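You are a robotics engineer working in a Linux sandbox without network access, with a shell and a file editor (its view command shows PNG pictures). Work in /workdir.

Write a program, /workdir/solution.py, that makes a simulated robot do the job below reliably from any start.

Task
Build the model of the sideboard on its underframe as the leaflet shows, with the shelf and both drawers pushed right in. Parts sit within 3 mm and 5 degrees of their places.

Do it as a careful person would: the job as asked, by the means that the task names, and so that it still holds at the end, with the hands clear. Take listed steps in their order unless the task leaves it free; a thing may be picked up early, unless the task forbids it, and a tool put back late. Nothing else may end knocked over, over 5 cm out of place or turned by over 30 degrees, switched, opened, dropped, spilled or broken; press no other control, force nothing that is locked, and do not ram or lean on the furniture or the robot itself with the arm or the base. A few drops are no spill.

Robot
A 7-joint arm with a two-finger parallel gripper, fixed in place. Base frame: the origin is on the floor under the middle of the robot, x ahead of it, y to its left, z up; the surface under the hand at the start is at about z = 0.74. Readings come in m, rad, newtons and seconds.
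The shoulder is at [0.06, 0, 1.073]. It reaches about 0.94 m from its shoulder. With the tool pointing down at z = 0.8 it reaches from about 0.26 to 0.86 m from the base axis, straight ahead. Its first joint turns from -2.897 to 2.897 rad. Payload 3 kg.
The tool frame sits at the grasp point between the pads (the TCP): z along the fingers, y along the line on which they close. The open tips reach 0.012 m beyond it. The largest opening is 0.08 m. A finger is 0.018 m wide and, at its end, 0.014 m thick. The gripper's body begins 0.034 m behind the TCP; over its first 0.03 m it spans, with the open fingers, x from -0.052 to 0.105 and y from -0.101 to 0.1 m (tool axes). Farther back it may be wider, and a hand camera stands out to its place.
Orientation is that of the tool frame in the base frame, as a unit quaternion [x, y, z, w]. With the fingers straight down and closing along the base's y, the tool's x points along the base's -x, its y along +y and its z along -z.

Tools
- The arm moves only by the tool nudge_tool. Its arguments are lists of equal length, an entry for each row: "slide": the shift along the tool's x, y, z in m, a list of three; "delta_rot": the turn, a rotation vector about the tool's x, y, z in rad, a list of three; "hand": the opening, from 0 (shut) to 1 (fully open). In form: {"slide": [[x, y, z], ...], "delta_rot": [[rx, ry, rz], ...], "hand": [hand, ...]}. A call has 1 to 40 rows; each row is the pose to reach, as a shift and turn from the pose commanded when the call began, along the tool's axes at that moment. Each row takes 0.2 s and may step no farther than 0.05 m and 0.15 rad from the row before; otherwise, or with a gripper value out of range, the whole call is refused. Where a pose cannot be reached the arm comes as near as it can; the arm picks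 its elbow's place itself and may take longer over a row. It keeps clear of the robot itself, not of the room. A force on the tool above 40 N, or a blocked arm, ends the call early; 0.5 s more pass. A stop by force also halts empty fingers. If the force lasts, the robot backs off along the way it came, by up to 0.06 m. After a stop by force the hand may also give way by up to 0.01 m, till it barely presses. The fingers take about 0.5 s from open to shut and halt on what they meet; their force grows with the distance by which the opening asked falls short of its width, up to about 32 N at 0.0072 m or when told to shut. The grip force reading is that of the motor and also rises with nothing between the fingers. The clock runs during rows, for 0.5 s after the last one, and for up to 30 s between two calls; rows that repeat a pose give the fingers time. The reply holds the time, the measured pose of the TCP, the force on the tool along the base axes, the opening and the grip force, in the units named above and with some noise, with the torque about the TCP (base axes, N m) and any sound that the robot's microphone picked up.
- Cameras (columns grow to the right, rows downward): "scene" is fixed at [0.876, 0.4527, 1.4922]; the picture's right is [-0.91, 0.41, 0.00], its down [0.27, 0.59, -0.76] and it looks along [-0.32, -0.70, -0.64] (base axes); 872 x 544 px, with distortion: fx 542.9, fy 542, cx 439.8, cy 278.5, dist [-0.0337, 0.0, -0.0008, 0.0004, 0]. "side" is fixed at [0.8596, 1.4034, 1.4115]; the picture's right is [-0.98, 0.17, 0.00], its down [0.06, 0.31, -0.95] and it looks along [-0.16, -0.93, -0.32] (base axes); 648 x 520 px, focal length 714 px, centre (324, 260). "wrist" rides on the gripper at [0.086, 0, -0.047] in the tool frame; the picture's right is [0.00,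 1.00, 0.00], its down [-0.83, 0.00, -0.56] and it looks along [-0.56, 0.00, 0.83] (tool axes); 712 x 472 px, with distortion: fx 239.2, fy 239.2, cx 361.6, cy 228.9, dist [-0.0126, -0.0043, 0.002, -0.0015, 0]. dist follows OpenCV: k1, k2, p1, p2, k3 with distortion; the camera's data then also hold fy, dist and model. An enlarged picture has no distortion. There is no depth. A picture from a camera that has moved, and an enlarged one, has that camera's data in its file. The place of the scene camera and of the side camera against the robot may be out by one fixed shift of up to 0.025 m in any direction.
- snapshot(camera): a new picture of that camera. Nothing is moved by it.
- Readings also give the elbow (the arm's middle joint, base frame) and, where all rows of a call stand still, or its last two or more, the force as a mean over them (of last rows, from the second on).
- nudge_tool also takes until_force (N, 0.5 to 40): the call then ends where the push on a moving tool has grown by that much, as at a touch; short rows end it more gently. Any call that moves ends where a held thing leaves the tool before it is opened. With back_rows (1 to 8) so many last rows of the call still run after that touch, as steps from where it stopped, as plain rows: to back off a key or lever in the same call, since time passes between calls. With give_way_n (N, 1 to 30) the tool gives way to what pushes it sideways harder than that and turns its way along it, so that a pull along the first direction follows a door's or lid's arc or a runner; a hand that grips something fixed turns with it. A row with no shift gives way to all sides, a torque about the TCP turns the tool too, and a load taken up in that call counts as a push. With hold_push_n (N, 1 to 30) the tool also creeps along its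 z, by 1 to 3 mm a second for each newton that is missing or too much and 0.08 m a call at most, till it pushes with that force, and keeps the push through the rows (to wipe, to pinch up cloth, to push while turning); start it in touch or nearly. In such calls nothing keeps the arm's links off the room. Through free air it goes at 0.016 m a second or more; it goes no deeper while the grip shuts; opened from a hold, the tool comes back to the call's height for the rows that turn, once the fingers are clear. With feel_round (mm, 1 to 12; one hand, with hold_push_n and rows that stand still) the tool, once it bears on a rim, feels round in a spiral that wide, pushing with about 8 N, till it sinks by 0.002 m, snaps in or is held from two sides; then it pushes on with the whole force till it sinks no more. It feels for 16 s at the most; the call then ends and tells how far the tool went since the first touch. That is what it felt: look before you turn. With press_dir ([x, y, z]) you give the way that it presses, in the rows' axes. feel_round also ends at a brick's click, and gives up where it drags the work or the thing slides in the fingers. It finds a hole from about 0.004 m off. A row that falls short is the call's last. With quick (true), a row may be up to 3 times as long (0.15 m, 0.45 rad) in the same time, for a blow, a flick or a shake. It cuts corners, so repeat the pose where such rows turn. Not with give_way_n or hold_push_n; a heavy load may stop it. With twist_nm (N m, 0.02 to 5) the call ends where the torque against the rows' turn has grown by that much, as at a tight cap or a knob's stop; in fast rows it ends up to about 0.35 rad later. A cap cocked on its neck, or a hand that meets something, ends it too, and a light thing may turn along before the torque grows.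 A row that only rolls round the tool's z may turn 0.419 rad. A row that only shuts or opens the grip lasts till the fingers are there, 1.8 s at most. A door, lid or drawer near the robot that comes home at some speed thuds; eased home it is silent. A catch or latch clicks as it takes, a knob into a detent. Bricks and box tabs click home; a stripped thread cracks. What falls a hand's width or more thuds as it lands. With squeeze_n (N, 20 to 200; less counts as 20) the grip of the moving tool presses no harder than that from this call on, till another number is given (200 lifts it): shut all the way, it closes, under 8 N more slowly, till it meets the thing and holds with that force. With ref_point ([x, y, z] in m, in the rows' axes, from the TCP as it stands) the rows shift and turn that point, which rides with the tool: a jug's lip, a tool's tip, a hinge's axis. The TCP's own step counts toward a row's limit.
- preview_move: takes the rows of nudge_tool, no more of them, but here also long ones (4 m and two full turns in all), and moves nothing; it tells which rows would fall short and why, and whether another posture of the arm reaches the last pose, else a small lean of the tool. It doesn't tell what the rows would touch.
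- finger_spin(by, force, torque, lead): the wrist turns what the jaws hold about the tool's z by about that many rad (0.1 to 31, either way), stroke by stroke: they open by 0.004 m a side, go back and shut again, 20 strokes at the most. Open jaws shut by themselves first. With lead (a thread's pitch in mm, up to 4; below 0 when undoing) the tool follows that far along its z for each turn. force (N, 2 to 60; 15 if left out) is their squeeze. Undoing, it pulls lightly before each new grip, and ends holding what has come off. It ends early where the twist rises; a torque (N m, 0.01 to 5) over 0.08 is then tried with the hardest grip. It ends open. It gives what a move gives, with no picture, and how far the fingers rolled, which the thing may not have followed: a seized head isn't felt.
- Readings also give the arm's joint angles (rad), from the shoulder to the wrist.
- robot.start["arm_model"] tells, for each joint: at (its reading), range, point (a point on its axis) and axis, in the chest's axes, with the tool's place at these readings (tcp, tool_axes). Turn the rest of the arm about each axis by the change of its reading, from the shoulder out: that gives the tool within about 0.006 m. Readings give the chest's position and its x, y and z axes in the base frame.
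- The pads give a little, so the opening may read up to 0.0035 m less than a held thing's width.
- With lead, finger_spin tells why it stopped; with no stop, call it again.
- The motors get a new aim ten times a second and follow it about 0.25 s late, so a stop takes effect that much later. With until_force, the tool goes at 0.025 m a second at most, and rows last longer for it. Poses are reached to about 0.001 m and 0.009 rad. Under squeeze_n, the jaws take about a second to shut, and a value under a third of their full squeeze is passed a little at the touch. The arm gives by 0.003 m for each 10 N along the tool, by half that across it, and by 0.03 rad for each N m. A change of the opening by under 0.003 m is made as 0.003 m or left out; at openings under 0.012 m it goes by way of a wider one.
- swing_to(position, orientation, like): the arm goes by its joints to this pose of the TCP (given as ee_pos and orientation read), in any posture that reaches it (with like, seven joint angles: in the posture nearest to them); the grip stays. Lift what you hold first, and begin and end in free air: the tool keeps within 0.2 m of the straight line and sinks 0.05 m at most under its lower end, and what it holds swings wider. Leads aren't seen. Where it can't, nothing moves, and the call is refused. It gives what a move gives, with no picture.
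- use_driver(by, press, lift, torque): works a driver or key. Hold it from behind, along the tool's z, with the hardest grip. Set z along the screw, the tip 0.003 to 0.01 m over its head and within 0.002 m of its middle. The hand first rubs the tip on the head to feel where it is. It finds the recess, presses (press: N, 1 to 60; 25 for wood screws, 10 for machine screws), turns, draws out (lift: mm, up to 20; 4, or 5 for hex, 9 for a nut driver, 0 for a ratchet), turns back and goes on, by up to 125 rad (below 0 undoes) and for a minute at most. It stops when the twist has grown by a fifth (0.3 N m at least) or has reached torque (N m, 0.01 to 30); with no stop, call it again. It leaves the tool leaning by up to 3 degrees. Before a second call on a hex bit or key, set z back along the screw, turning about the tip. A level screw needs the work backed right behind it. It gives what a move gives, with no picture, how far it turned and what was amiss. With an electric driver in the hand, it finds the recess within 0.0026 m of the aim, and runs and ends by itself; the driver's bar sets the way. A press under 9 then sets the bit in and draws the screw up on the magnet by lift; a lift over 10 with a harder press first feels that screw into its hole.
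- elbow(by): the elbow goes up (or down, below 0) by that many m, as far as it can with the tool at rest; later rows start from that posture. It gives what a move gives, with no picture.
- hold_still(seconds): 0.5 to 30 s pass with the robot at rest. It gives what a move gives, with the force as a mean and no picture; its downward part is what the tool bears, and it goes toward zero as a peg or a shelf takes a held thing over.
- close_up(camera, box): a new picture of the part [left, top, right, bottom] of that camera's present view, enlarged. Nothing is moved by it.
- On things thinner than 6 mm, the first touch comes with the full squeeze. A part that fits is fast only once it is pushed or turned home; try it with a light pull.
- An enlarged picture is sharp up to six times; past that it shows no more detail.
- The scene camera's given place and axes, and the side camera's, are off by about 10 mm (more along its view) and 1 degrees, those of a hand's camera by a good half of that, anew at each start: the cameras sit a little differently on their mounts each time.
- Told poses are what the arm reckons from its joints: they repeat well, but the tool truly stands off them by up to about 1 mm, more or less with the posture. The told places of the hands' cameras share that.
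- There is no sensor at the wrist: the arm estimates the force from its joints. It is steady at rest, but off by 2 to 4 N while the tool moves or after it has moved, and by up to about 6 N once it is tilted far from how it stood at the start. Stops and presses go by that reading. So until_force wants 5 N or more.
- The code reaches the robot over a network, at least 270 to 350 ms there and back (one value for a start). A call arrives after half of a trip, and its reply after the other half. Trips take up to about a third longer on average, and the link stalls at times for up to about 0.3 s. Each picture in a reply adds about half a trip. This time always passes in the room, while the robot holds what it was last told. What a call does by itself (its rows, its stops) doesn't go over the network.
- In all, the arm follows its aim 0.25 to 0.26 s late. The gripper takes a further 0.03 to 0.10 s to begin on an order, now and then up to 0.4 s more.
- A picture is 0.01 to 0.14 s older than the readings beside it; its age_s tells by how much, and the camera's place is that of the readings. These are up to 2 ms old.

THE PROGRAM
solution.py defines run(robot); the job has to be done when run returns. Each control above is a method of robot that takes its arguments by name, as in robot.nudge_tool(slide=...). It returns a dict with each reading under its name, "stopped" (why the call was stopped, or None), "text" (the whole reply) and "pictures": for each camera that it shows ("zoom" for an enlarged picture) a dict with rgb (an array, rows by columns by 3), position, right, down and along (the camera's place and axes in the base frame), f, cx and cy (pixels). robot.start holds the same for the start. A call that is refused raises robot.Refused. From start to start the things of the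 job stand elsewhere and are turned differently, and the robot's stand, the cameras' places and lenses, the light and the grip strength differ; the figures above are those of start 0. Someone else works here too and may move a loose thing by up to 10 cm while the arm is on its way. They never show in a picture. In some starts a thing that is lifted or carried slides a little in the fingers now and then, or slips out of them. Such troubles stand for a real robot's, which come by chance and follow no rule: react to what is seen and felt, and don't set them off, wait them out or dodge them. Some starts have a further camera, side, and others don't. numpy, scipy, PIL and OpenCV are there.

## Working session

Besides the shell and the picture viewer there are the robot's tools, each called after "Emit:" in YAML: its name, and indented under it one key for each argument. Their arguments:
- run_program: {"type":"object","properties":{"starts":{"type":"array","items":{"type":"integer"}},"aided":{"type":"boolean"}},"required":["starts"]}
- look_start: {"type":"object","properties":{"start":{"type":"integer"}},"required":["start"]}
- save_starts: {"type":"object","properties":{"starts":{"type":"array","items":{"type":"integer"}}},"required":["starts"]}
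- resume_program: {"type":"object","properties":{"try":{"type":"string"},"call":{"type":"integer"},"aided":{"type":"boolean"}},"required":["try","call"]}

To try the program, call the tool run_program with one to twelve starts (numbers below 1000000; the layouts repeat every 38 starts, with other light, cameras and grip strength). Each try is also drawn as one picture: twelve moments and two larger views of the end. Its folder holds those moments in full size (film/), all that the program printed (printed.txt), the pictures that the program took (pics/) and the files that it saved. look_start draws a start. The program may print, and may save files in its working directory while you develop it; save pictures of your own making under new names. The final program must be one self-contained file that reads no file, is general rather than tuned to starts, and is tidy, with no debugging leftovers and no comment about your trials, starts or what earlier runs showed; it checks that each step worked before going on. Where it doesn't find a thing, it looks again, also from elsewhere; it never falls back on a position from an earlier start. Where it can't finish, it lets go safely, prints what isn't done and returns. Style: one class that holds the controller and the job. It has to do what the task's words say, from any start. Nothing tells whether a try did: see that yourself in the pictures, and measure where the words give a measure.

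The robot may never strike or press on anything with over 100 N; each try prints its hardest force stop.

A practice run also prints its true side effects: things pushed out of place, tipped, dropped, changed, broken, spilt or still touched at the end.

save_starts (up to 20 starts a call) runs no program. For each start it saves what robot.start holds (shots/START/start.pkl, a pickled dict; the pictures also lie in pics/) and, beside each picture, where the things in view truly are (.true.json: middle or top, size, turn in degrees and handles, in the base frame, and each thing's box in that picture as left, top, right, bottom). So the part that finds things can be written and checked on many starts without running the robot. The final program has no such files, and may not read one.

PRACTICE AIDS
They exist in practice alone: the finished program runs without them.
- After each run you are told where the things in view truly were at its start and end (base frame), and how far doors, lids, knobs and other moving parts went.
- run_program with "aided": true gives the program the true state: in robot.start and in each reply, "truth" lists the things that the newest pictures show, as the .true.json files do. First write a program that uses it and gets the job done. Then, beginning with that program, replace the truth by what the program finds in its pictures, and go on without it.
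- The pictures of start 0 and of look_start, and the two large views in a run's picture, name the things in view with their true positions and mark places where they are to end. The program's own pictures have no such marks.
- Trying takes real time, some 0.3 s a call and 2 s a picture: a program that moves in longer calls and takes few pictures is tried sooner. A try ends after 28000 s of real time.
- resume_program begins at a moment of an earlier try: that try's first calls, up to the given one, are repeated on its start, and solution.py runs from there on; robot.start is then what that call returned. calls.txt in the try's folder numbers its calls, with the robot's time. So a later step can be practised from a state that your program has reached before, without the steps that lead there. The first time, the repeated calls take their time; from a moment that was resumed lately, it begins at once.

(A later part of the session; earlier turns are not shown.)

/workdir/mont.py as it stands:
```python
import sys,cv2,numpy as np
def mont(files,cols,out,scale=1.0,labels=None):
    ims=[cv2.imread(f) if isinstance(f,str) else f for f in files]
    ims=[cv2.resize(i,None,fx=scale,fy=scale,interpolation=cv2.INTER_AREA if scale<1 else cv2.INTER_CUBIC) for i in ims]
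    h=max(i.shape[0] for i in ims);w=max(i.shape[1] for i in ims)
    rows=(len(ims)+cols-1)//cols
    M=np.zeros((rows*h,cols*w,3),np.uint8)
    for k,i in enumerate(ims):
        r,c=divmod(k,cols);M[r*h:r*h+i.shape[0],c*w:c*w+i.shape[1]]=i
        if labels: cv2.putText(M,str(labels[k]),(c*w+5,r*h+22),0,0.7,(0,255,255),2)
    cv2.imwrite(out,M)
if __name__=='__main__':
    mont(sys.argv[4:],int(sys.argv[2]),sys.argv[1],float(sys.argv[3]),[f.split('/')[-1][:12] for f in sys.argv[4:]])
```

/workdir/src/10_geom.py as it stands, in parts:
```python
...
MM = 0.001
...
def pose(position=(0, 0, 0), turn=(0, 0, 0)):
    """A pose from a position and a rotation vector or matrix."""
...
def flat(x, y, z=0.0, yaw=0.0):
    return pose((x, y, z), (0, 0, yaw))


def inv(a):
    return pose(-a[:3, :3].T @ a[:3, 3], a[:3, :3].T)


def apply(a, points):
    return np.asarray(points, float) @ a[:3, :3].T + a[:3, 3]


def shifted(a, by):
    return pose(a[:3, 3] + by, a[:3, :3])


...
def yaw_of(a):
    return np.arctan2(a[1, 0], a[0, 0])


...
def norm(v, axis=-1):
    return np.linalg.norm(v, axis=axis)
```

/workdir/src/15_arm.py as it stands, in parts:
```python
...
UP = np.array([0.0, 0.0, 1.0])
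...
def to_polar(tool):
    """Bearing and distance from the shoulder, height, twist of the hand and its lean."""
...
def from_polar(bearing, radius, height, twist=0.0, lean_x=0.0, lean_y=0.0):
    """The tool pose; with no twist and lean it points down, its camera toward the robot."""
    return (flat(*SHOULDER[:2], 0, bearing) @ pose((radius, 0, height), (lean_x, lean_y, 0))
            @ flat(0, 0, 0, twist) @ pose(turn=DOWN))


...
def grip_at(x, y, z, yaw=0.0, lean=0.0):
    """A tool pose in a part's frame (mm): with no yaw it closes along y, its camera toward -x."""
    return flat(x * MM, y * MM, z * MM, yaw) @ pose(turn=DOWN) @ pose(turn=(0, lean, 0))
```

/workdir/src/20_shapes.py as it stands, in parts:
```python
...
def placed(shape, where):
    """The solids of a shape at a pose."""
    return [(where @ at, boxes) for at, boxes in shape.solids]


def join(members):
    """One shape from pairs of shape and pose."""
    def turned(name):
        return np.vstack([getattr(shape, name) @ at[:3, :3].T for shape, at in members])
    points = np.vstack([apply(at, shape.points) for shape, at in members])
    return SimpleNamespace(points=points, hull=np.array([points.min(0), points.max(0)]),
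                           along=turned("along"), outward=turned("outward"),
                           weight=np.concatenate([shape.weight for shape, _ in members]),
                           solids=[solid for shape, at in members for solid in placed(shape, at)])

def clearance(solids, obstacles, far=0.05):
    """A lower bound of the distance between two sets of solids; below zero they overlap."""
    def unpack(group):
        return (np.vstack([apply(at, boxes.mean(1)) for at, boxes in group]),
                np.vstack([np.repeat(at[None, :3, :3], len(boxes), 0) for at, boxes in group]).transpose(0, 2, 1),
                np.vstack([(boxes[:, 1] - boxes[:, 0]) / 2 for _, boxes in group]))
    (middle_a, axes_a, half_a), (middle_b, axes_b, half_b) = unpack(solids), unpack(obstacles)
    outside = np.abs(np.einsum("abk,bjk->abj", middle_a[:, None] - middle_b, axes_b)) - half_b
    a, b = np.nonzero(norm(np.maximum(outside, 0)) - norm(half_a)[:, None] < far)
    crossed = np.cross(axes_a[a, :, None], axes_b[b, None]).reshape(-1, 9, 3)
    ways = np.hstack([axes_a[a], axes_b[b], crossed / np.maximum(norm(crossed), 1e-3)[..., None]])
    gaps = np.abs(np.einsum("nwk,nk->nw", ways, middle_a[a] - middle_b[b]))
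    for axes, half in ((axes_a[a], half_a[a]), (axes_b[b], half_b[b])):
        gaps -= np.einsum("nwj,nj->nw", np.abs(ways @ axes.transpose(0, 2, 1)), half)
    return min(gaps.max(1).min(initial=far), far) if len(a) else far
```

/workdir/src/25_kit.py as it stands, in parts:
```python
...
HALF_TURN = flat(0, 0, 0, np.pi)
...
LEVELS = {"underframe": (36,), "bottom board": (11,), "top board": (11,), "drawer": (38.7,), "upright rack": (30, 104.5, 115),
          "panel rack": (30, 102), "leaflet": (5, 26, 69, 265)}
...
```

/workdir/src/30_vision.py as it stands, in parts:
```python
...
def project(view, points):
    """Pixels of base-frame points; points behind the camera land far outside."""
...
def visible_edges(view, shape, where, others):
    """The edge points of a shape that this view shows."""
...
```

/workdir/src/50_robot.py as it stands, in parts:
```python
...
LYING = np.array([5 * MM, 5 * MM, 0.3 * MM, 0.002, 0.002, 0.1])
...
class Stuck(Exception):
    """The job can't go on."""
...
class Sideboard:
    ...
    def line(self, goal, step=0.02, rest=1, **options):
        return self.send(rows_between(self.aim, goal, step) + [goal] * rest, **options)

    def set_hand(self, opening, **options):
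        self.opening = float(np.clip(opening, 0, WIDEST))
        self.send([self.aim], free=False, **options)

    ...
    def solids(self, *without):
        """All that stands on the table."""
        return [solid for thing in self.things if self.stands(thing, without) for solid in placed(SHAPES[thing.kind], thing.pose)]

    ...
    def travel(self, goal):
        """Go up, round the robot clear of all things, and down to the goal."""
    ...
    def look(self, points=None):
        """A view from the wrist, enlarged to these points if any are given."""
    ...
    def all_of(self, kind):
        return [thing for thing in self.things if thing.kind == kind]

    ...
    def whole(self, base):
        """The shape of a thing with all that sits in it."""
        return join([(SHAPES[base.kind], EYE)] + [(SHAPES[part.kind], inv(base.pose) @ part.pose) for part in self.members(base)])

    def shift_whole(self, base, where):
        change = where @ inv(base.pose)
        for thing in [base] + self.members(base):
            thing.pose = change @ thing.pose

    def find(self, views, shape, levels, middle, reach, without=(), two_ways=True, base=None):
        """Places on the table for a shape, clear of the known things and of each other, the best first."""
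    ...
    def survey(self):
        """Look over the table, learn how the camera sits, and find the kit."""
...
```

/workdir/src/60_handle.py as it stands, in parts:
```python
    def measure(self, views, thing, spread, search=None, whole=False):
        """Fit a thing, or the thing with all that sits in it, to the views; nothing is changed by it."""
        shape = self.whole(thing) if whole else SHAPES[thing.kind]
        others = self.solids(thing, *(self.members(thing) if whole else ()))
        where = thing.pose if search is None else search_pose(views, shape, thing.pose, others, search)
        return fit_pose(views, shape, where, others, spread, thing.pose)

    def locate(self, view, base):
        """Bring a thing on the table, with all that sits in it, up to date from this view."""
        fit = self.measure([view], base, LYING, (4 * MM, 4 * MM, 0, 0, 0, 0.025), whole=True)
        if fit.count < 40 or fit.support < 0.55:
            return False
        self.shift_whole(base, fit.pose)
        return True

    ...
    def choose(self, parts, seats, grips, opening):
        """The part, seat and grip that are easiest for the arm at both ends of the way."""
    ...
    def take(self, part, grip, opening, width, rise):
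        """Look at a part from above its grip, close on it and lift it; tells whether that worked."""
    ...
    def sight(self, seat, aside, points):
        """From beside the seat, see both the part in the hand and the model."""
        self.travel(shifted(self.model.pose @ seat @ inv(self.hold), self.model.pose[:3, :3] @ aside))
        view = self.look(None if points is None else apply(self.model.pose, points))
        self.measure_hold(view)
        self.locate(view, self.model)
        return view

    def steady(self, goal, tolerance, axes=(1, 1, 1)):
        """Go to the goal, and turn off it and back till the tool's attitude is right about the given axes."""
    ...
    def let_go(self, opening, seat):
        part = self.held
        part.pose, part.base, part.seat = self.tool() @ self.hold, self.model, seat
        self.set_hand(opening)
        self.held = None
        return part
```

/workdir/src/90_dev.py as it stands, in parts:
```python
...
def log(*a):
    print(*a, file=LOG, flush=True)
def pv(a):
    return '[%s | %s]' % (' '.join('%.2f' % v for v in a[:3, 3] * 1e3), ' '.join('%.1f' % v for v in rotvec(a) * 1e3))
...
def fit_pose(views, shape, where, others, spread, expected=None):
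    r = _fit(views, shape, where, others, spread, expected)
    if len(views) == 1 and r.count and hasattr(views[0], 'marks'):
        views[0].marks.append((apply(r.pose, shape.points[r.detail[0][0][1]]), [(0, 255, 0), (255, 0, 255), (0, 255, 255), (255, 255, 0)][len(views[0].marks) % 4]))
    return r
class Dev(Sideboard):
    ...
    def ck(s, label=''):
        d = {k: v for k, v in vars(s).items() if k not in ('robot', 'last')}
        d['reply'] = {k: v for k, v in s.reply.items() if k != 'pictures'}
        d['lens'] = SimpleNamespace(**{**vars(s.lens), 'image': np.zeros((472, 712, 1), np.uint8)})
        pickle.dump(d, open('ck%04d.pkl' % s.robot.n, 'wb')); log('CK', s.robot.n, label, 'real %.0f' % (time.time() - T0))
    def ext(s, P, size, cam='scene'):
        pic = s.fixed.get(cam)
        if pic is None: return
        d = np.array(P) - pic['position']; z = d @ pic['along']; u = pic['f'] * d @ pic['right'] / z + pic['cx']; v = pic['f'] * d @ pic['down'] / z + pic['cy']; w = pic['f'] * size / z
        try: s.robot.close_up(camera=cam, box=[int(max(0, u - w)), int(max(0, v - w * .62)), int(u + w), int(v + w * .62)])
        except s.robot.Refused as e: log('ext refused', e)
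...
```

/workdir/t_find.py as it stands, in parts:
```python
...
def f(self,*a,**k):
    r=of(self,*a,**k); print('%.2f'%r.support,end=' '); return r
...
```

```bash
cd /workdir; cat src/60_handle.py src/90_dev.py x/e1.py build.py dev.py; ls runs/010_start0 runs/010_start0/pics; cat runs/010_start0/log.txt
```

```text
    def measure(self, views, thing, spread, search=None, whole=False):
        """Fit a thing, or the thing with all that sits in it, to the views; nothing is changed by it."""
        shape = self.whole(thing) if whole else SHAPES[thing.kind]
        others = self.solids(thing, *(self.members(thing) if whole else ()))
        where = thing.pose if search is None else search_pose(views, shape, thing.pose, others, search)
        return fit_pose(views, shape, where, others, spread, thing.pose)

    def locate(self, view, base):
        """Bring a thing on the table, with all that sits in it, up to date from this view."""
        fit = self.measure([view], base, LYING, (4 * MM, 4 * MM, 0, 0, 0, 0.025), whole=True)
        if fit.count < 40 or fit.support < 0.55:
            return False
        self.shift_whole(base, fit.pose)
        return True

    def measure_hold(self, view):
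        """See how the part sits in the fingers: it may have slid along the pads and turned about their axis."""
        shape = SHAPES[self.held.kind]
        in_hand = join([(shape, self.hold)])
        bare = SimpleNamespace(**{**vars(view), "hand": view.hand[:1]})
        where = search_pose([bare], in_hand, view.tool, [], (2 * MM, 0, 2 * MM, 0, 0.03, 0))
        fit = fit_pose([bare], in_hand, where, [], np.array([1.5 * MM, 0.6 * MM, 1.0 * MM, 0.006, 0.02, 0.006]), view.tool)
        self.hold = inv(view.tool) @ fit.pose @ self.hold
        view.hand = bare.hand + placed(shape, view.tool @ self.hold)
        return fit

    # ------------------------------------------------------------ handling

    def strain(self, tool):
        """Zero where the arm gets to this pose with ease, above one where it may not."""
        twist = to_polar(tool)[3]
        return (max(0, stretch(tool) - ARM_LENGTH + 0.02) / 0.012
                + max(0, TWIST_LIMITS[0] + 0.3 - twist, twist - TWIST_LIMITS[1] + 0.3) / 0.7)

    def crowding(self, tool, opening, *without):
        """Zero where the hand has room at this pose, above one where it would touch something."""
        room = clearance(self.moving_solids([tool], opening), self.solids(*without))
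        return max(0, 4 * MM - room) / (4 * MM) + 0.1 * max(0, 0.02 - room) / 0.02

    def choose(self, parts, seats, grips, opening):
        """The part, seat and grip that are easiest for the arm at both ends of the way."""
        def cost(option):
            part, seat, grip = option
            start, end = part.pose @ grip, self.model.pose @ seat @ grip
            return (self.strain(start) + self.strain(end) + self.crowding(start, opening, part)
                    + 0.03 * abs(to_polar(start)[3] - to_polar(end)[3]) + 0.03 * abs(to_polar(end)[3]))
        return min(itertools.product(parts, seats, grips), key=cost)

    def take(self, part, grip, opening, width, rise):
        """Look at a part from above its grip, close on it and lift it; tells whether that worked."""
        base = part.base or part
        self.opening = opening
        self.travel(shifted(part.pose @ grip, UP * 0.07))
        view = self.look(apply(base.pose, SHAPES[base.kind].points) if base is not part else None)
        if not self.locate(view, base):
            return False
        if base is not part:
            part.pose = self.measure([view], part, np.array([0.3 * MM, 2 * MM, 0.2 * MM, 0.002, 0.004, 0.004])).pose
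        goal = part.pose @ grip
        depth = apply(part.pose, SHAPES[part.kind].points)[:, 2].max() - goal[2, 3] + 0.012
        self.line(shifted(goal, UP * (depth + 6 * MM)))
        if not self.line(goal, 4 * MM, until_force=9):
            return False
        self.set_hand(0)
        if abs(self.reply["gripper_width"] - width + 1.5 * MM) > 2.6 * MM:
            return False
        self.held, self.hold, part.base = part, inv(grip), None
        self.send(rows_between(self.aim, shifted(self.aim, UP * rise), 0.012))
        return True

    def sight(self, seat, aside, points):
        """From beside the seat, see both the part in the hand and the model."""
        self.travel(shifted(self.model.pose @ seat @ inv(self.hold), self.model.pose[:3, :3] @ aside))
        view = self.look(None if points is None else apply(self.model.pose, points))
        self.measure_hold(view)
        self.locate(view, self.model)
        return view

    def steady(self, goal, tolerance, axes=(1, 1, 1)):
        """Go to the goal, and turn off it and back till the tool's attitude is right about the given axes."""
        self.line(goal)
        for _ in range(6):
            error = rotvec(inv(goal) @ self.tool())
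            if norm(error * axes) < tolerance:
                break
            self.send([goal @ pose(turn=-error / norm(error) * 0.012)] + [goal] * 2)

    def let_go(self, opening, seat):
        part = self.held
        part.pose, part.base, part.seat = self.tool() @ self.hold, self.model, seat
        self.set_hand(opening)
        self.held = None
        return part

import pickle, time, traceback, os
np.set_printoptions(suppress=True, precision=2, linewidth=200)
LOG = open('log.txt', 'w')
def log(*a):
    print(*a, file=LOG, flush=True)
def pv(a):
    return '[%s | %s]' % (' '.join('%.2f' % v for v in a[:3, 3] * 1e3), ' '.join('%.1f' % v for v in rotvec(a) * 1e3))
class Spy:
    def __init__(s, robot, n): s.r = robot; s.n = n; s.start = robot.start; s.Refused = robot.Refused
    def __getattr__(s, name):
        def call(**kw):
            s.n += 1
            return getattr(s.r, name)(**kw)
        return call
def overlay(v, items, name):
    im = np.ascontiguousarray(v.image[..., ::-1].clip(0, 255).astype(np.uint8))
    for pts, col in items:
        for u in project(v, pts):
            if abs(u).max() < 1e4: cv2.circle(im, tuple((u * 16).astype(int)), 10, col, -1, cv2.LINE_AA, 4)
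    cv2.imwrite(name, im, [cv2.IMWRITE_JPEG_QUALITY, 90])
_fit = fit_pose
def fit_pose(views, shape, where, others, spread, expected=None):
    r = _fit(views, shape, where, others, spread, expected)
    if len(views) == 1 and r.count and hasattr(views[0], 'marks'):
        views[0].marks.append((apply(r.pose, shape.points[r.detail[0][0][1]]), [(0, 255, 0), (255, 0, 255), (0, 255, 255), (255, 255, 0)][len(views[0].marks) % 4]))
    return r
class Dev(Sideboard):
    last = None
    def flush(s):
        if s.last is not None and s.last.marks: overlay(s.last, s.last.marks, 'fit%04d.jpg' % s.last.n)
    def look(s, points=None):
        s.flush(); v = super().look(points); v.marks = []; v.n = s.robot.n; s.last = v
        log('%4d look f%.0f off %s' % (s.robot.n, v.fx, pv(inv(s.tool()) @ v.tool)))
        return v
    def send(s, rows, free=True, **o):
        g = rows[-1]; r = super().send(rows, free, **o); p = s.reply
        rel = pv(inv(s.model.pose) @ s.tool() @ s.hold) if s.held and norm((s.tool() - s.model.pose)[:2, 3]) < 0.25 else ''
        e = s.tool(); F = p.get('mean force', p['force'])
        log('%4d t%.0f send n%d %s err %s F%s T%s w%.1f %s %s' % (s.robot.n, p['time'], len(rows), o or '', pv(pose(e[:3, 3] - g[:3, 3], e[:3, :3] @ g[:3, :3].T)), list(F), list(p['torque']), p['gripper_width'] * 1e3, rel, p['stopped'] or ('' if r else 'MISS')))
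        extra = [k for k in p if k not in KEYS]
        if extra: log('      ', {k: p[k] for k in extra})
        return r
    def measure(s, views, thing, *a, **k):
        r = super().measure(views, thing, *a, **k)
        log('     measure %s%s sup %.2f n%d d %s doubt %s' % (thing.kind, '+' if k.get('whole') else '', r.support, r.count, pv(inv(thing.pose) @ r.pose), r.doubt * 1e3))
        return r
    def measure_hold(s, view, *a, **k):
        h = s.hold; r = super().measure_hold(view, *a, **k)
        log('     hold sup %.2f n%d d(tool) %s doubt %s' % (r.support, r.count, pv(s.hold @ inv(h)), r.doubt * 1e3))
        return r
    def ck(s, label=''):
        d = {k: v for k, v in vars(s).items() if k not in ('robot', 'last')}
        d['reply'] = {k: v for k, v in s.reply.items() if k != 'pictures'}
        d['lens'] = SimpleNamespace(**{**vars(s.lens), 'image': np.zeros((472, 712, 1), np.uint8)})
        pickle.dump(d, open('ck%04d.pkl' % s.robot.n, 'wb')); log('CK', s.robot.n, label, 'real %.0f' % (time.time() - T0))
    def ext(s, P, size, cam='scene'):
        pic = s.fixed.get(cam)
        if pic is None: return
        d = np.array(P) - pic['position']; z = d @ pic['along']; u = pic['f'] * d @ pic['right'] / z + pic['cx']; v = pic['f'] * d @ pic['down'] / z + pic['cy']; w = pic['f'] * size / z
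        try: s.robot.close_up(camera=cam, box=[int(max(0, u - w)), int(max(0, v - w * .62)), int(u + w), int(v + w * .62)])
        except s.robot.Refused as e: log('ext refused', e)
KEYS = {'stopped', 'text', 'time', 'ee_pos', 'orientation', 'force', 'torque', 'gripper_width', 'finger_force', 'joint angles', 'elbow', 'chest position', 'chest axes', 'pictures', 'mean force', 'truth', "joints allow a turn about the tool's z of"}
T0 = time.time()
def run(robot):
    if RESUME:
        job = Dev.__new__(Dev); vars(job).update(pickle.load(open(RESUME, 'rb'))); job.robot = Spy(robot, int(RESUME[-8:-4]))
    else:
        job = Dev(Spy(robot, 0)); job.fixed = {k: {a: b for a, b in p.items() if a != 'rgb'} for k, p in robot.start['pictures'].items()}
    try:
        main(job)
    except Exception:
        log(traceback.format_exc()); print(traceback.format_exc()[-600:])
    job.flush(); log('END real %.0f' % (time.time() - T0))
def board(s, kind, seat, depth):
    parts=[p for p in s.all_of(kind) if p.base is None]
    part,seat,grip=s.choose(parts,[seat],[grip_at(0,0,23-depth,y) for y in (0,np.pi)],0.052)
    log('take',s.take(part,grip,0.052,0.0446,0.05))
    side=np.sign((seat@grip)[0,0])
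    s.sight(seat,np.array([side*0.04,-np.sign(seat[1,3])*0.04,0.04]),None)
    goal=s.model.pose@seat@inv(s.hold)
    s.steady(shifted(goal,UP*0.012),0.004)
    s.line(shifted(goal,UP*(0.0055 if depth<6 else 0.0005)),0.002,until_force=6)
    s.measure_hold(s.look())
    s.let_go(0.052,seat); part.pose=s.model.pose@seat
    s.line(shifted(s.aim,UP*0.08))
    v=s.look(); s.locate(v,s.model); part.pose=s.measure([v],part,np.array([.5,.5,2,10,10,4])*MM).pose
def main(s):
    s.survey(); s.ck('surveyed')
    if s.fixed['scene']['position'][1]>0:
        for part in s.all_of('top board'):
            grip=min([grip_at(0,0,14,y) for y in (0,np.pi)],key=lambda g:abs(to_polar(part.pose@g)[3]-1.5))
            log('take',s.take(part,grip,0.052,0.0446,0.05)); s.measure_hold(s.look())
            b=to_polar(s.model.pose)[0]; s.travel(from_polar(b,0.42,1.15,np.pi/2))
            s.travel(from_polar(b,0.55,1.15,np.pi/2,0,-1.9)); s.ext(s.aim[:3,3],0.2); s.ext(s.aim[:3,3],0.2,'side')
            s.travel(from_polar(b,0.42,1.15,np.pi/2))
            s.travel(shifted(part.pose@grip,UP*0.02)); s.line(part.pose@grip,0.003); s.set_hand(0.052); s.held=None
        return
    board(s,'bottom board',flat(0,0.0225,0.036),9); s.ck('b1')
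    board(s,'bottom board',flat(0,-0.0225,0.036,np.pi),5); s.ck('b2')
import sys,glob,os
src=''.join(open(f).read() for f in sorted(glob.glob('/workdir/src/[0-8]*.py')))
if sys.argv[1]=='final':
    src=''.join(l for l in src.splitlines(True) if '#DEV' not in l).rstrip()+'\n'
else:
    res=os.path.abspath(glob.glob(f'/workdir/runs/{sys.argv[2]}*/ck{int(sys.argv[3]):04d}.pkl')[0]) if len(sys.argv)>2 else None
    src+='\n'+open('/workdir/src/90_dev.py').read()+f'\nRESUME={res!r}\n'+open(sys.argv[1]).read()
compile(src,'solution.py','exec'); open('/workdir/solution.py','w').write(src)
import pickle,sys,glob,time,json
for f in sorted(glob.glob('/workdir/src/[0-8]*.py')): exec(compile(open(f).read(),f,'exec'))
from mont import mont
from truth import truth
np.set_printoptions(suppress=True,precision=2,linewidth=200)
def surveys():
    return {int(f.split('start')[1].split('/')[0]):f for f in sorted(glob.glob('runs/00[89]*/survey.pkl'))}
def middle(s):
    sc=pickle.load(open(f'shots/{s%38}/start.pkl','rb'))['pictures']['scene']; q=sc['position']+sc['along']*(0.74-sc['position'][2])/sc['along'][2]
    return from_polar(np.arctan2(q[1],q[0]-.06),0.45,0)[:3,3]
def draw(v,items,scale=1,col=(0,255,0)):
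    im=cv2.resize(v.image[...,::-1].clip(0,255).astype(np.uint8),None,fx=scale,fy=scale,interpolation=cv2.INTER_CUBIC)
    for sh,w,oth in items:
        for u in project(v,apply(w,sh.points[visible_edges(v,sh,w,oth)])):
            cv2.circle(im,tuple((((u+0.5)*scale-0.5)*16).astype(int)),12,col,-1,cv2.LINE_AA,4)
    return im
runs/010_start0:
calls.txt
ck0019.pkl
film
film.png
fit0021.jpg
fit0026.jpg
fit0036.jpg
fit0041.jpg
log.txt
pics
printed.txt
solution.py

runs/010_start0/pics:
000_scene.json
000_scene.png
000_side.json
000_side.png
000_wrist.json
000_wrist.png
003_wrist.json
003_wrist.png
006_wrist.json
006_wrist.png
010_wrist.json
010_wrist.png
013_wrist.json
013_wrist.png
017_wrist.json
017_wrist.png
020_wrist.json
020_wrist.png
023_wrist.json
023_wrist.png
025_wrist.json
025_wrist.png
028_wrist.json
028_wrist.png
034_wrist.json
034_wrist.png
039_zoom.json
039_zoom.png
040_zoom.json
040_zoom.png
048_wrist.json
048_wrist.png
054_wrist.json
054_wrist.png
058_zoom.json
058_zoom.png
059_zoom.json
059_zoom.png
   1 t1 send n2  err [-0.40 0.00 -0.30 | 0.0 -2.0 0.0] F[1.5, 0.6, 2.6] T[-0.14, 0.21, -0.15] w80.1  
   2 t4 send n12  err [0.36 0.21 0.60 | -2.8 -0.3 -0.6] F[2.3, -0.3, 0.8] T[-0.08, 0.14, 0.05] w80.1  
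   3 look f239 off [0.00 0.00 0.00 | -2.1 0.5 -2.2]
   4 t8 send n10  err [0.50 -0.11 0.10 | -0.2 4.5 2.5] F[2.55, -0.84, 1.93] T[-0.05, 0.28, -0.14] w80.1  
   5 look f239 off [-0.00 0.11 0.21 | -2.4 -1.8 -1.6]
   7 t15 send n24  err [-0.39 -0.08 0.09 | 1.8 0.9 2.8] F[2.1, -0.4, 1.2] T[0.08, 0.25, -0.02] w80.1  
   8 look f239 off [0.14 0.19 0.00 | 2.2 -0.3 -1.8]
   9 t20 send n15  err [0.08 -0.36 -0.10 | -0.4 -3.9 -1.3] F[2.83, -0.79, 1.79] T[0.11, 0.2, -0.08] w80.1  
  10 look f239 off [0.16 0.02 -0.04 | 0.1 1.1 0.3]
  12 t27 send n26  err [0.55 0.16 -0.51 | 3.2 3.1 3.8] F[1.3, 1.3, 1.5] T[-0.08, 0.04, -0.07] w80.1  
  13 look f239 off [0.10 0.31 -0.31 | 1.1 -3.1 -2.4]
  14 t32 send n16  err [0.38 -0.27 0.07 | -0.3 4.5 -0.1] F[1.64, -0.34, 1.62] T[-0.07, 0.06, -0.1] w80.1  
  15 look f239 off [0.03 -0.08 0.11 | -2.0 0.3 -1.8]
  16 t38 send n25  err [0.31 -0.16 0.39 | -1.9 -0.8 -0.3] F[1.29, -0.72, 2.04] T[-0.05, 0.0, -0.06] w80.1  
  17 look f239 off [0.00 0.00 0.00 | 1.6 -1.4 -0.2]
  18 t41 send n8  err [-0.74 0.28 -0.24 | -0.1 -4.0 4.4] F[1.7, -0.2, 1.5] T[-0.19, 0.23, 0.01] w80.1  
  19 look f239 off [-0.34 0.19 -0.25 | 1.6 -0.3 -0.3]
CK 19 surveyed real 78
  20 t77 send n20  err [-0.41 0.43 0.07 | 3.9 -1.7 -2.8] F[-0.5, 0.3, 1.9] T[-0.13, -0.03, -0.01] w52.0  
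  21 look f239 off [0.14 -0.23 -0.00 | 2.2 1.7 -1.8]
     measure top board+ sup 0.95 n261 d [0.66 0.81 -0.31 | -0.2 -0.5 -0.9] doubt [0.09 0.05 0.15 1.98 1.1  0.64]
  22 t79 send n4  err [-0.24 0.37 -0.18 | 1.8 -2.1 -1.9] F[-0.2, 0.2, 2.5] T[-0.07, 0.02, -0.03] w52.0  
  23 t81 send n5 {'until_force': 9} err [0.06 0.07 -0.59 | 3.7 -1.3 -1.9] F[1.4, 0.7, 2.0] T[-0.17, 0.03, -0.05] w52.0  
  24 t82 send n1  err [0.16 0.06 -0.55 | 1.6 -2.0 -1.8] F[1.28, 0.81, 2.42] T[-0.25, 0.12, -0.1] w44.2  
  25 t84 send n5  err [0.06 -0.14 -0.35 | -2.7 2.7 -1.8] F[2.3, 0.0, 1.4] T[-0.08, 0.27, -0.14] w44.2  
take True
  26 look f239 off [-0.28 0.25 -0.28 | 2.0 0.6 -1.5]
     hold sup 0.75 n229 d(tool) [0.25 0.46 -0.39 | -1.1 -0.5 -0.3] doubt [0.04 0.07 0.05 4.43 0.86 0.68]
  27 t90 send n21  err [1.36 0.07 -0.86 | 1.8 0.9 1.8] F[2.41, -0.25, 0.64] T[-0.19, 0.14, -0.01] w44.2 [8.28 -65.17 395.87 | -3.9 -4.4 -3011.8] 
  28 t96 send n16  err [-20.47 12.99 2.14 | 197.1 286.1 2.2] F[-0.4, -1.5, 2.2] T[0.14, 0.25, 0.03] w44.2 [-5.43 52.81 411.76 | -145.0 2135.4 -2177.6] MISS
       {'out of reach, approached as far as the arm can': 'row 12 (row 12: joint 2, 5 at its end (1 is at the shoulder); short by 0.005 m and 0.07 rad)'}
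  31 t100 send n14  err [0.66 -0.43 -0.26 | -5.3 -2.8 1.8] F[1.6, -0.3, 1.6] T[0.01, 0.15, -0.07] w44.2 [9.16 -65.27 396.47 | 1.1 6.6 -3011.8] 
  32 t108 send n20  err [-1.91 -0.43 0.51 | -2.4 2.6 2.5] F[1.0, -0.6, -0.5] T[-0.08, 0.08, 0.07] w44.2  
  33 t110 send n8  err [0.19 -0.23 0.01 | -0.6 3.4 2.5] F[2.3, -0.2, 0.3] T[-0.04, 0.19, -0.12] w44.2  
  34 t112 send n1  err [0.04 -0.17 0.10 | -0.4 2.5 1.9] F[1.83, -0.24, 1.39] T[-0.07, 0.22, 0.01] w52.2  
  35 t114 send n7  err [-0.17 0.40 0.09 | 4.1 2.8 -0.2] F[2.32, -2.05, 0.53] T[0.12, 0.23, -0.11] w52.2  
  36 look f239 off [0.07 0.08 -0.00 | 2.2 -0.5 -1.4]
     measure top board+ sup 0.91 n298 d [-0.15 -1.31 -0.45 | 0.1 0.1 3.1] doubt [0.08 0.05 0.15 1.98 1.11 0.65]
  37 t117 send n4  err [0.38 -0.24 0.16 | -1.4 0.5 -3.3] F[2.8, -1.0, 1.3] T[0.05, 0.25, 0.0] w52.2  
  38 t119 send n5 {'until_force': 9} err [-0.62 -0.14 -0.62 | -1.4 0.5 -3.3] F[1.7, -0.2, 1.1] T[-0.01, -0.02, -0.02] w52.2  
  39 t121 send n1  err [0.27 -0.22 -0.42 | -1.2 0.4 -2.8] F[1.93, -0.1, 2.1] T[-0.27, 0.23, -0.08] w44.2  
  40 t123 send n5  err [0.57 0.08 -0.12 | -0.2 3.1 -5.4] F[1.2, 0.7, 1.0] T[-0.12, 0.06, -0.13] w44.2  
take True
  41 look f239 off [-0.35 -0.01 -0.17 | 2.8 -0.1 -2.6]
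     hold sup 0.76 n225 d(tool) [-0.36 0.47 -0.74 | -2.7 -4.4 -1.5] doubt [0.04 0.07 0.05 4.44 0.87 0.67]
  42 t129 send n21  err [0.57 0.05 -0.32 | 1.8 0.9 -2.7] F[2.19, 1.77, -0.01] T[-0.37, 0.1, -0.03] w44.2 [8.17 -65.87 396.75 | -4.8 6.3 126.6] 
  43 t134 send n16  err [-19.36 13.06 0.98 | 193.9 293.8 9.5] F[-1.1, -0.4, 0.2] T[-0.11, 0.03, -0.08] w44.2 [-6.93 53.15 410.52 | 1542.7 109.0 112.9] MISS
       {'out of reach, approached as far as the arm can': 'row 12 (row 12: joint 2, 5 at its end (1 is at the shoulder); short by 0.005 m and 0.07 rad)'}
  46 t138 send n14  err [0.37 0.25 -0.12 | -3.4 -6.4 -4.4] F[1.1, -0.4, 0.0] T[-0.14, 0.01, -0.05] w44.2 [8.14 -66.03 396.95 | 4.2 6.7 124.8] 
  47 t146 send n20  err [-0.39 0.88 -0.11 | -3.2 -0.3 -7.7] F[1.1, -1.5, 1.0] T[0.11, 0.12, -0.09] w44.2  
  48 t148 send n8  err [0.41 0.28 0.19 | -3.2 -0.3 -7.7] F[1.1, 0.1, 0.4] T[-0.15, -0.06, 0.03] w44.2  
  49 t150 send n1  err [0.30 0.31 0.24 | -2.4 -0.2 3.1] F[0.21, 0.2, 1.4] T[-0.12, -0.15, 0.06] w52.2  
END real 207
```

```bash
cd /workdir; python3 mont.py v/a.png 2 0.8 runs/010_start0/pics/039_zoom.png runs/010_start0/pics/040_zoom.png runs/010_start0/pics/058_zoom.png runs/010_start0/pics/059_zoom.png; python3 mont.py v/b.png 2 1 runs/010_start0/fit0021.jpg runs/010_start0/fit0026.jpg runs/010_start0/fit0036.jpg runs/010_start0/fit0041.jpg
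```

```text
(no output)
```

View /workdir/v/a.png

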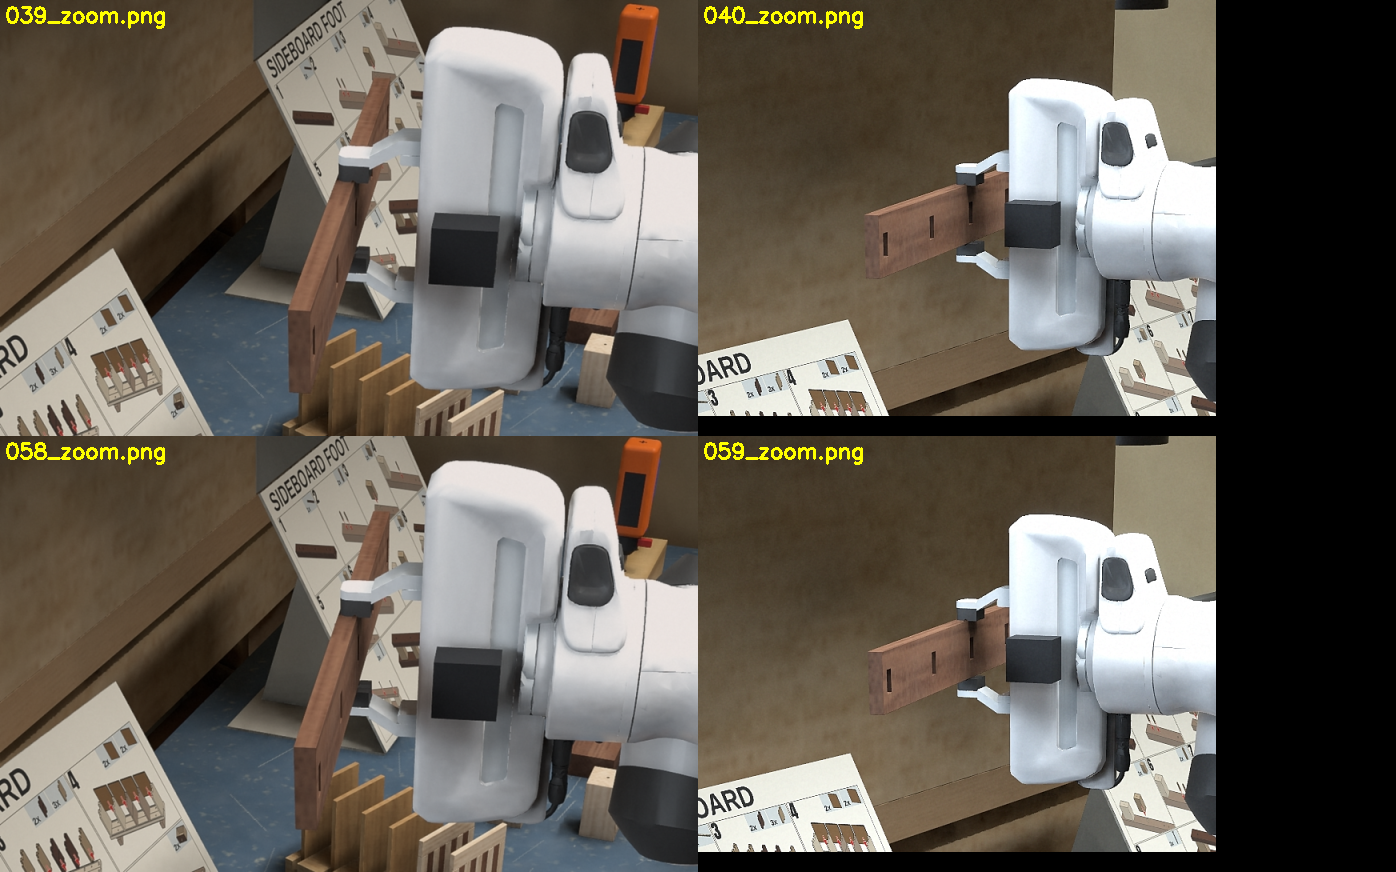

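View /workdir/v/b.png

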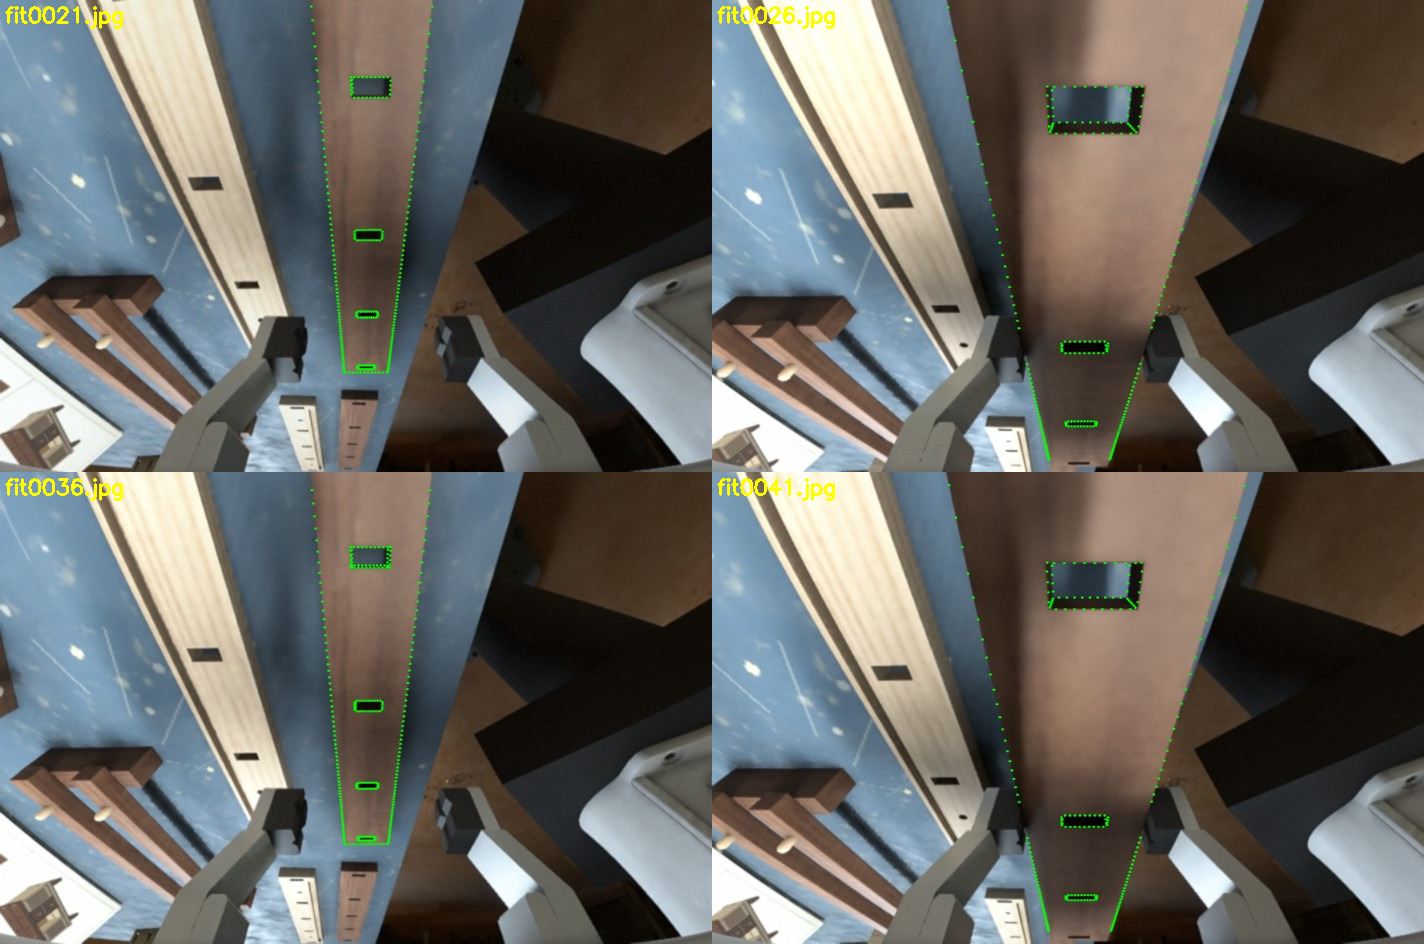

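```bash
cd /workdir; cat > dev.py <<'E'
import pickle,sys,glob,time,json
exec(compile(''.join(open(f).read() for f in sorted(glob.glob('/workdir/src/[0-8]*.py'))),'src','exec'))
from mont import mont
from truth import truth
np.set_printoptions(suppress=True,precision=2,linewidth=200)
def surveys():
    return {int(f.split('start')[1].split('/')[0]):f for f in sorted(glob.glob('runs/00[89]*/survey.pkl'))}
def middle(s):
    sc=pickle.load(open(f'shots/{s%38}/start.pkl','rb'))['pictures']['scene']; q=sc['position']+sc['along']*(0.74-sc['position'][2])/sc['along'][2]
    return from_polar(np.arctan2(q[1],q[0]-.06),0.45,0)[:3,3]
def draw(v,items,scale=1,col=(0,255,0)):
    im=cv2.resize(v.image[...,::-1].clip(0,255).astype(np.uint8),None,fx=scale,fy=scale,interpolation=cv2.INTER_CUBIC)
    for sh,w,oth in items:
        for u in project(v,apply(w,sh.points[visible_edges(v,sh,w,oth)])):
            cv2.circle(im,tuple((((u+0.5)*scale-0.5)*16).astype(int)),12,col,-1,cv2.LINE_AA,4)
    return im
E
python3 -c "
from dev import *
d=pickle.load(open('runs/010_start0/ck0019.pkl','rb'))
for t in d['things']: print(t.kind,t.pose[:3,3]*1e3,np.degrees(yaw_of(t.pose)).round(1))
"; cat t_find.py truth.py; cat runs/010_start1/log.txt | tail -12; python3 mont.py v/c.png 1 1.4 start0/pics/000_scene.png
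```

```text
bottom board [548.13 -22.42 740.14] 44.0
bottom board [ 230.06 -358.25  740.4 ] -131.8
top board [ 188.87 -274.56  739.85] 47.6
top board [ 188.87 -274.56  739.85] -132.4
underframe [ 464.08 -270.48  739.66] -131.1
upright rack [850.16 -83.04 739.55] -24.2
grooved upright [770.34 -47.18 747.5 ] -24.2
grooved upright [802.26 -61.53 747.52] -24.2
upright [834.18 -75.88 747.54] -24.2
upright [866.11 -90.23 747.56] -24.2
upright [ 898.03 -104.59  747.57] -24.2
shelf [ 929.95 -118.94  747.59] -24.2
panel rack [ 275.2  -627.01  739.44] -66.9
door [ 240.93 -546.5   747.43] -66.9
door [ 254.65 -578.7   747.43] -66.9
wide panel [ 268.37 -610.9   747.44] -66.9
narrow panel [ 282.08 -643.1   747.44] -66.9
narrow panel [ 295.8  -675.3   747.45] -66.9
wide panel [ 309.52 -707.49  747.45] -66.9
drawer [ 350.34 -480.22  740.06] 16.5
drawer [ 350.36 -480.2   740.07] 16.5
leaflet [ 597.58 -376.39  739.66] -139.0
from dev import *
C=pickle.load(open('cals.pkl','rb')); S=surveys()
of=Sideboard.find
def f(self,*a,**k):
    r=of(self,*a,**k); print('%.2f'%r.support,end=' '); return r
Sideboard.find=f; ims=[]
for s in map(int,sys.argv[1:]):
    V=[make_view(d['pic'],0.08,C[s][0]) for d in pickle.load(open(S[s],'rb'))]; m=middle(s); t=time.time(); print('start',s,end=': ')
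    job=Sideboard(SimpleNamespace(start=pickle.load(open(f'shots/{s}/start.pkl','rb')))); ok=job.find_kit(V,m)
    T=truth(s); e=[]
    for th in job.things:
        c=[norm(np.array(t['centre'][:2])-th.pose[:2,3]) for t in T if th.kind.split()[0] in t['name'] and th.kind.split()[-1] in t['name']]
        if c: e.append(min(c)*1e3)
    print(ok,'maxerr %.1f'%max(e),'%.0fs'%(time.time()-t))
    pickle.dump(job.things,open(f'v/things{s}.pkl','wb'))
    G=level_grid(m,0.8,0.003,0.75); T=[top_view(v,G) for v in V]; A=np.ma.median(np.ma.array([t[0] for t in T],mask=~np.array([t[1] for t in T])[...,None].repeat(3,-1)),0).filled(0)[...,::-1].astype(np.uint8).copy()
    for th in job.things:
        for p in (apply(th.pose,SHAPES[th.kind].points)[:,:2]-G[0,0,:2])/0.003:
            if 0<p.min() and p.max()<len(A): A[int(p[0]),int(p[1])]=(0,255,0)
    cv2.imwrite(f'v/top{s}.png',A[::-1,::-1])
import json,glob,numpy as np
def truth(s):
    th={}
    for f in glob.glob(f'shots/{s%38}/pics/*.true.json'):
        for t in json.load(open(f))['things']: th[(t['name'],tuple(t['centre']))]=t
    return list(th.values())
  File "solution.py", line 864, in sight
    self.measure_hold(view)
    ~~~~~~~~~~~~~~~~~^^^^^^
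  File "solution.py", line 932, in measure_hold
    h = s.hold; r = super().measure_hold(view, *a, **k)
                    ~~~~~~~~~~~~~~~~~~~~^^^^^^^^^^^^^^^
  File "solution.py", line 807, in measure_hold
    shape = SHAPES[self.held.kind]
                   ^^^^^^^^^^^^^^
AttributeError: 'NoneType' object has no attribute 'kind'

END real 108
```

View /workdir/v/c.png

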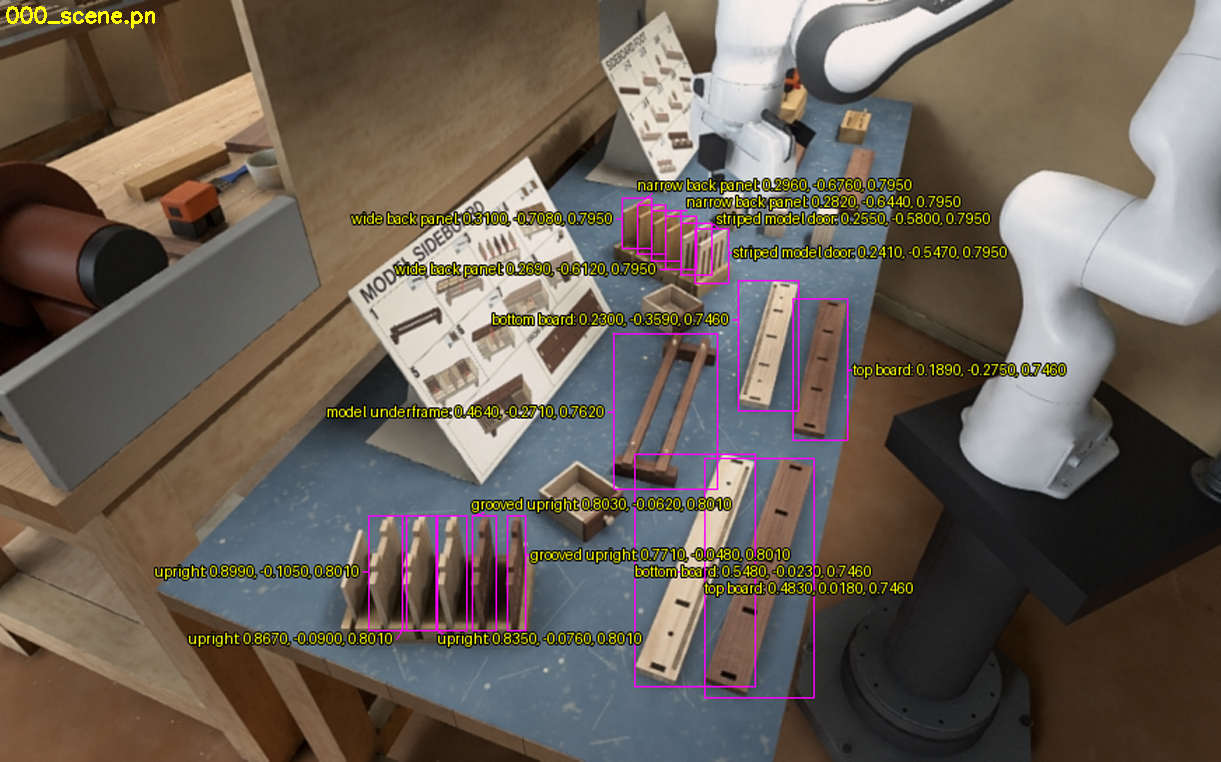

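```bash
cd /workdir; python3 - <<'E'
import re
p='src/20_shapes.py'; s=open(p).read()
s=s.replace("""    ways = np.hstack([axes_a[a], axes_b[b], crossed / np.maximum(norm(crossed), 1e-3)[..., None]])
""","""    crossed = np.where(norm(crossed)[..., None] > 1e-3, crossed, UP)
    ways = np.hstack([axes_a[a], axes_b[b], crossed / norm(crossed)[..., None]])
""").replace("""for solid in placed(shape, at)])

def clearance""","""for solid in placed(shape, at)])


def clearance""")
open(p,'w').write(s)
p='src/60_handle.py'; s=open(p).read()
s=s.replace('''    def measure_hold(self, view):''','''    def seek(self, base):
        """Look round for a thing that is no longer where it stood."""
        shape, members = self.whole(base), self.members(base)
        levels = (36, 47) if base is self.model else LEVELS[base.kind]
        bearing, radius = to_polar(base.pose)[:2]
        views = []
        for reach, tour in ((0.14, ((-0.12, -0.06, 0.5), (0.12, -0.06, -0.5))), (0.3, ((0.25, 0.0, -1.0), (0, -0.18, 0), (-0.25, 0.0, 1.0)))):
            for sideways, outward, twist in tour:
                near = np.clip(radius + outward, 0.3, 0.72)
                self.travel(from_polar(bearing + sideways / near, near, self.table + 0.29, twist))
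                views.append(self.look())
            fits = self.find(views, shape, levels, base.pose[:3, 3], reach, [base] + members, False, base.pose)
            if fits and fits[0].support > 0.6:
                turned = fit_pose(views, shape, fits[0].pose @ HALF_TURN, self.solids(base, *members), LYING)
                for fit in (fits[0], turned):
                    fit.support += 0.03 * fit.pose[:3, 0] @ base.pose[:3, 0]
                self.shift_whole(base, max(fits[0], turned, key=lambda fit: fit.support).pose)
                return
        raise Stuck(f"the {base.kind} was not found again")

    def measure_hold(self, view):''')
s=s.replace('''        if not self.locate(view, base):
            return False
        if base is not part''','''        if not self.locate(view, base):
            self.seek(base)
            return False
        if base is not part''')
open(p,'w').write(s)
E
cat > x/e1.py <<'E'
def board(s, kind, seat0, depth):
    while True:
        parts=[p for p in s.all_of(kind) if p.base is None]
        part,seat,grip=s.choose(parts,[seat0],[grip_at(0,0,23-depth,y) for y in (0,np.pi)],0.052)
        if s.take(part,grip,0.052,0.0446,0.05): break
    side=np.sign((seat@grip)[0,0])
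    s.sight(seat,np.array([side*0.04,-np.sign(seat[1,3])*0.04,0.04]),None)
    goal=s.model.pose@seat@inv(s.hold)
    s.steady(shifted(goal,UP*0.012),0.004)
    s.line(shifted(goal,UP*(0.0055 if depth<6 else 0.0005)),0.002,until_force=6)
    s.measure_hold(s.look())
    s.let_go(0.052,seat); part.pose=s.model.pose@seat
    s.line(shifted(s.aim,UP*0.08))
    v=s.look(); s.locate(v,s.model); part.pose=s.measure([v],part,np.array([.5,.5,2,10,10,4])*MM).pose
def main(s):
    s.survey(); s.ck('surveyed')
    if abs(s.fixed['scene']['position'][1]-0.4527)<0.001:
        for part in s.all_of('top board'):
            grip=min([grip_at(0,0,14,y) for y in (0,np.pi)],key=lambda g:abs(to_polar(part.pose@g)[3]-1.5))
            log('take',s.take(part,grip,0.052,0.0446,0.05)); log('yaw',yaw_of(part.pose), 'hold', pv(s.hold))
            b=1.05; s.travel(from_polar(b,0.45,1.15,np.pi/2))
            s.travel(from_polar(b,0.65,1.2,np.pi/2,0,-1.55)); s.ext(s.aim[:3,3],0.2,'side')
            s.travel(from_polar(b,0.45,1.15,np.pi/2))
            s.travel(shifted(part.pose@grip,UP*0.02)); s.line(part.pose@grip,0.003); s.set_hand(0.052); s.held=None
    board(s,'bottom board',flat(0,0.0225,0.036),9); s.ck('b1')
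    board(s,'bottom board',flat(0,-0.0225,0.036,np.pi),5); s.ck('b2')
E
python3 build.py x/e1.py
```

```text
(no output)
```

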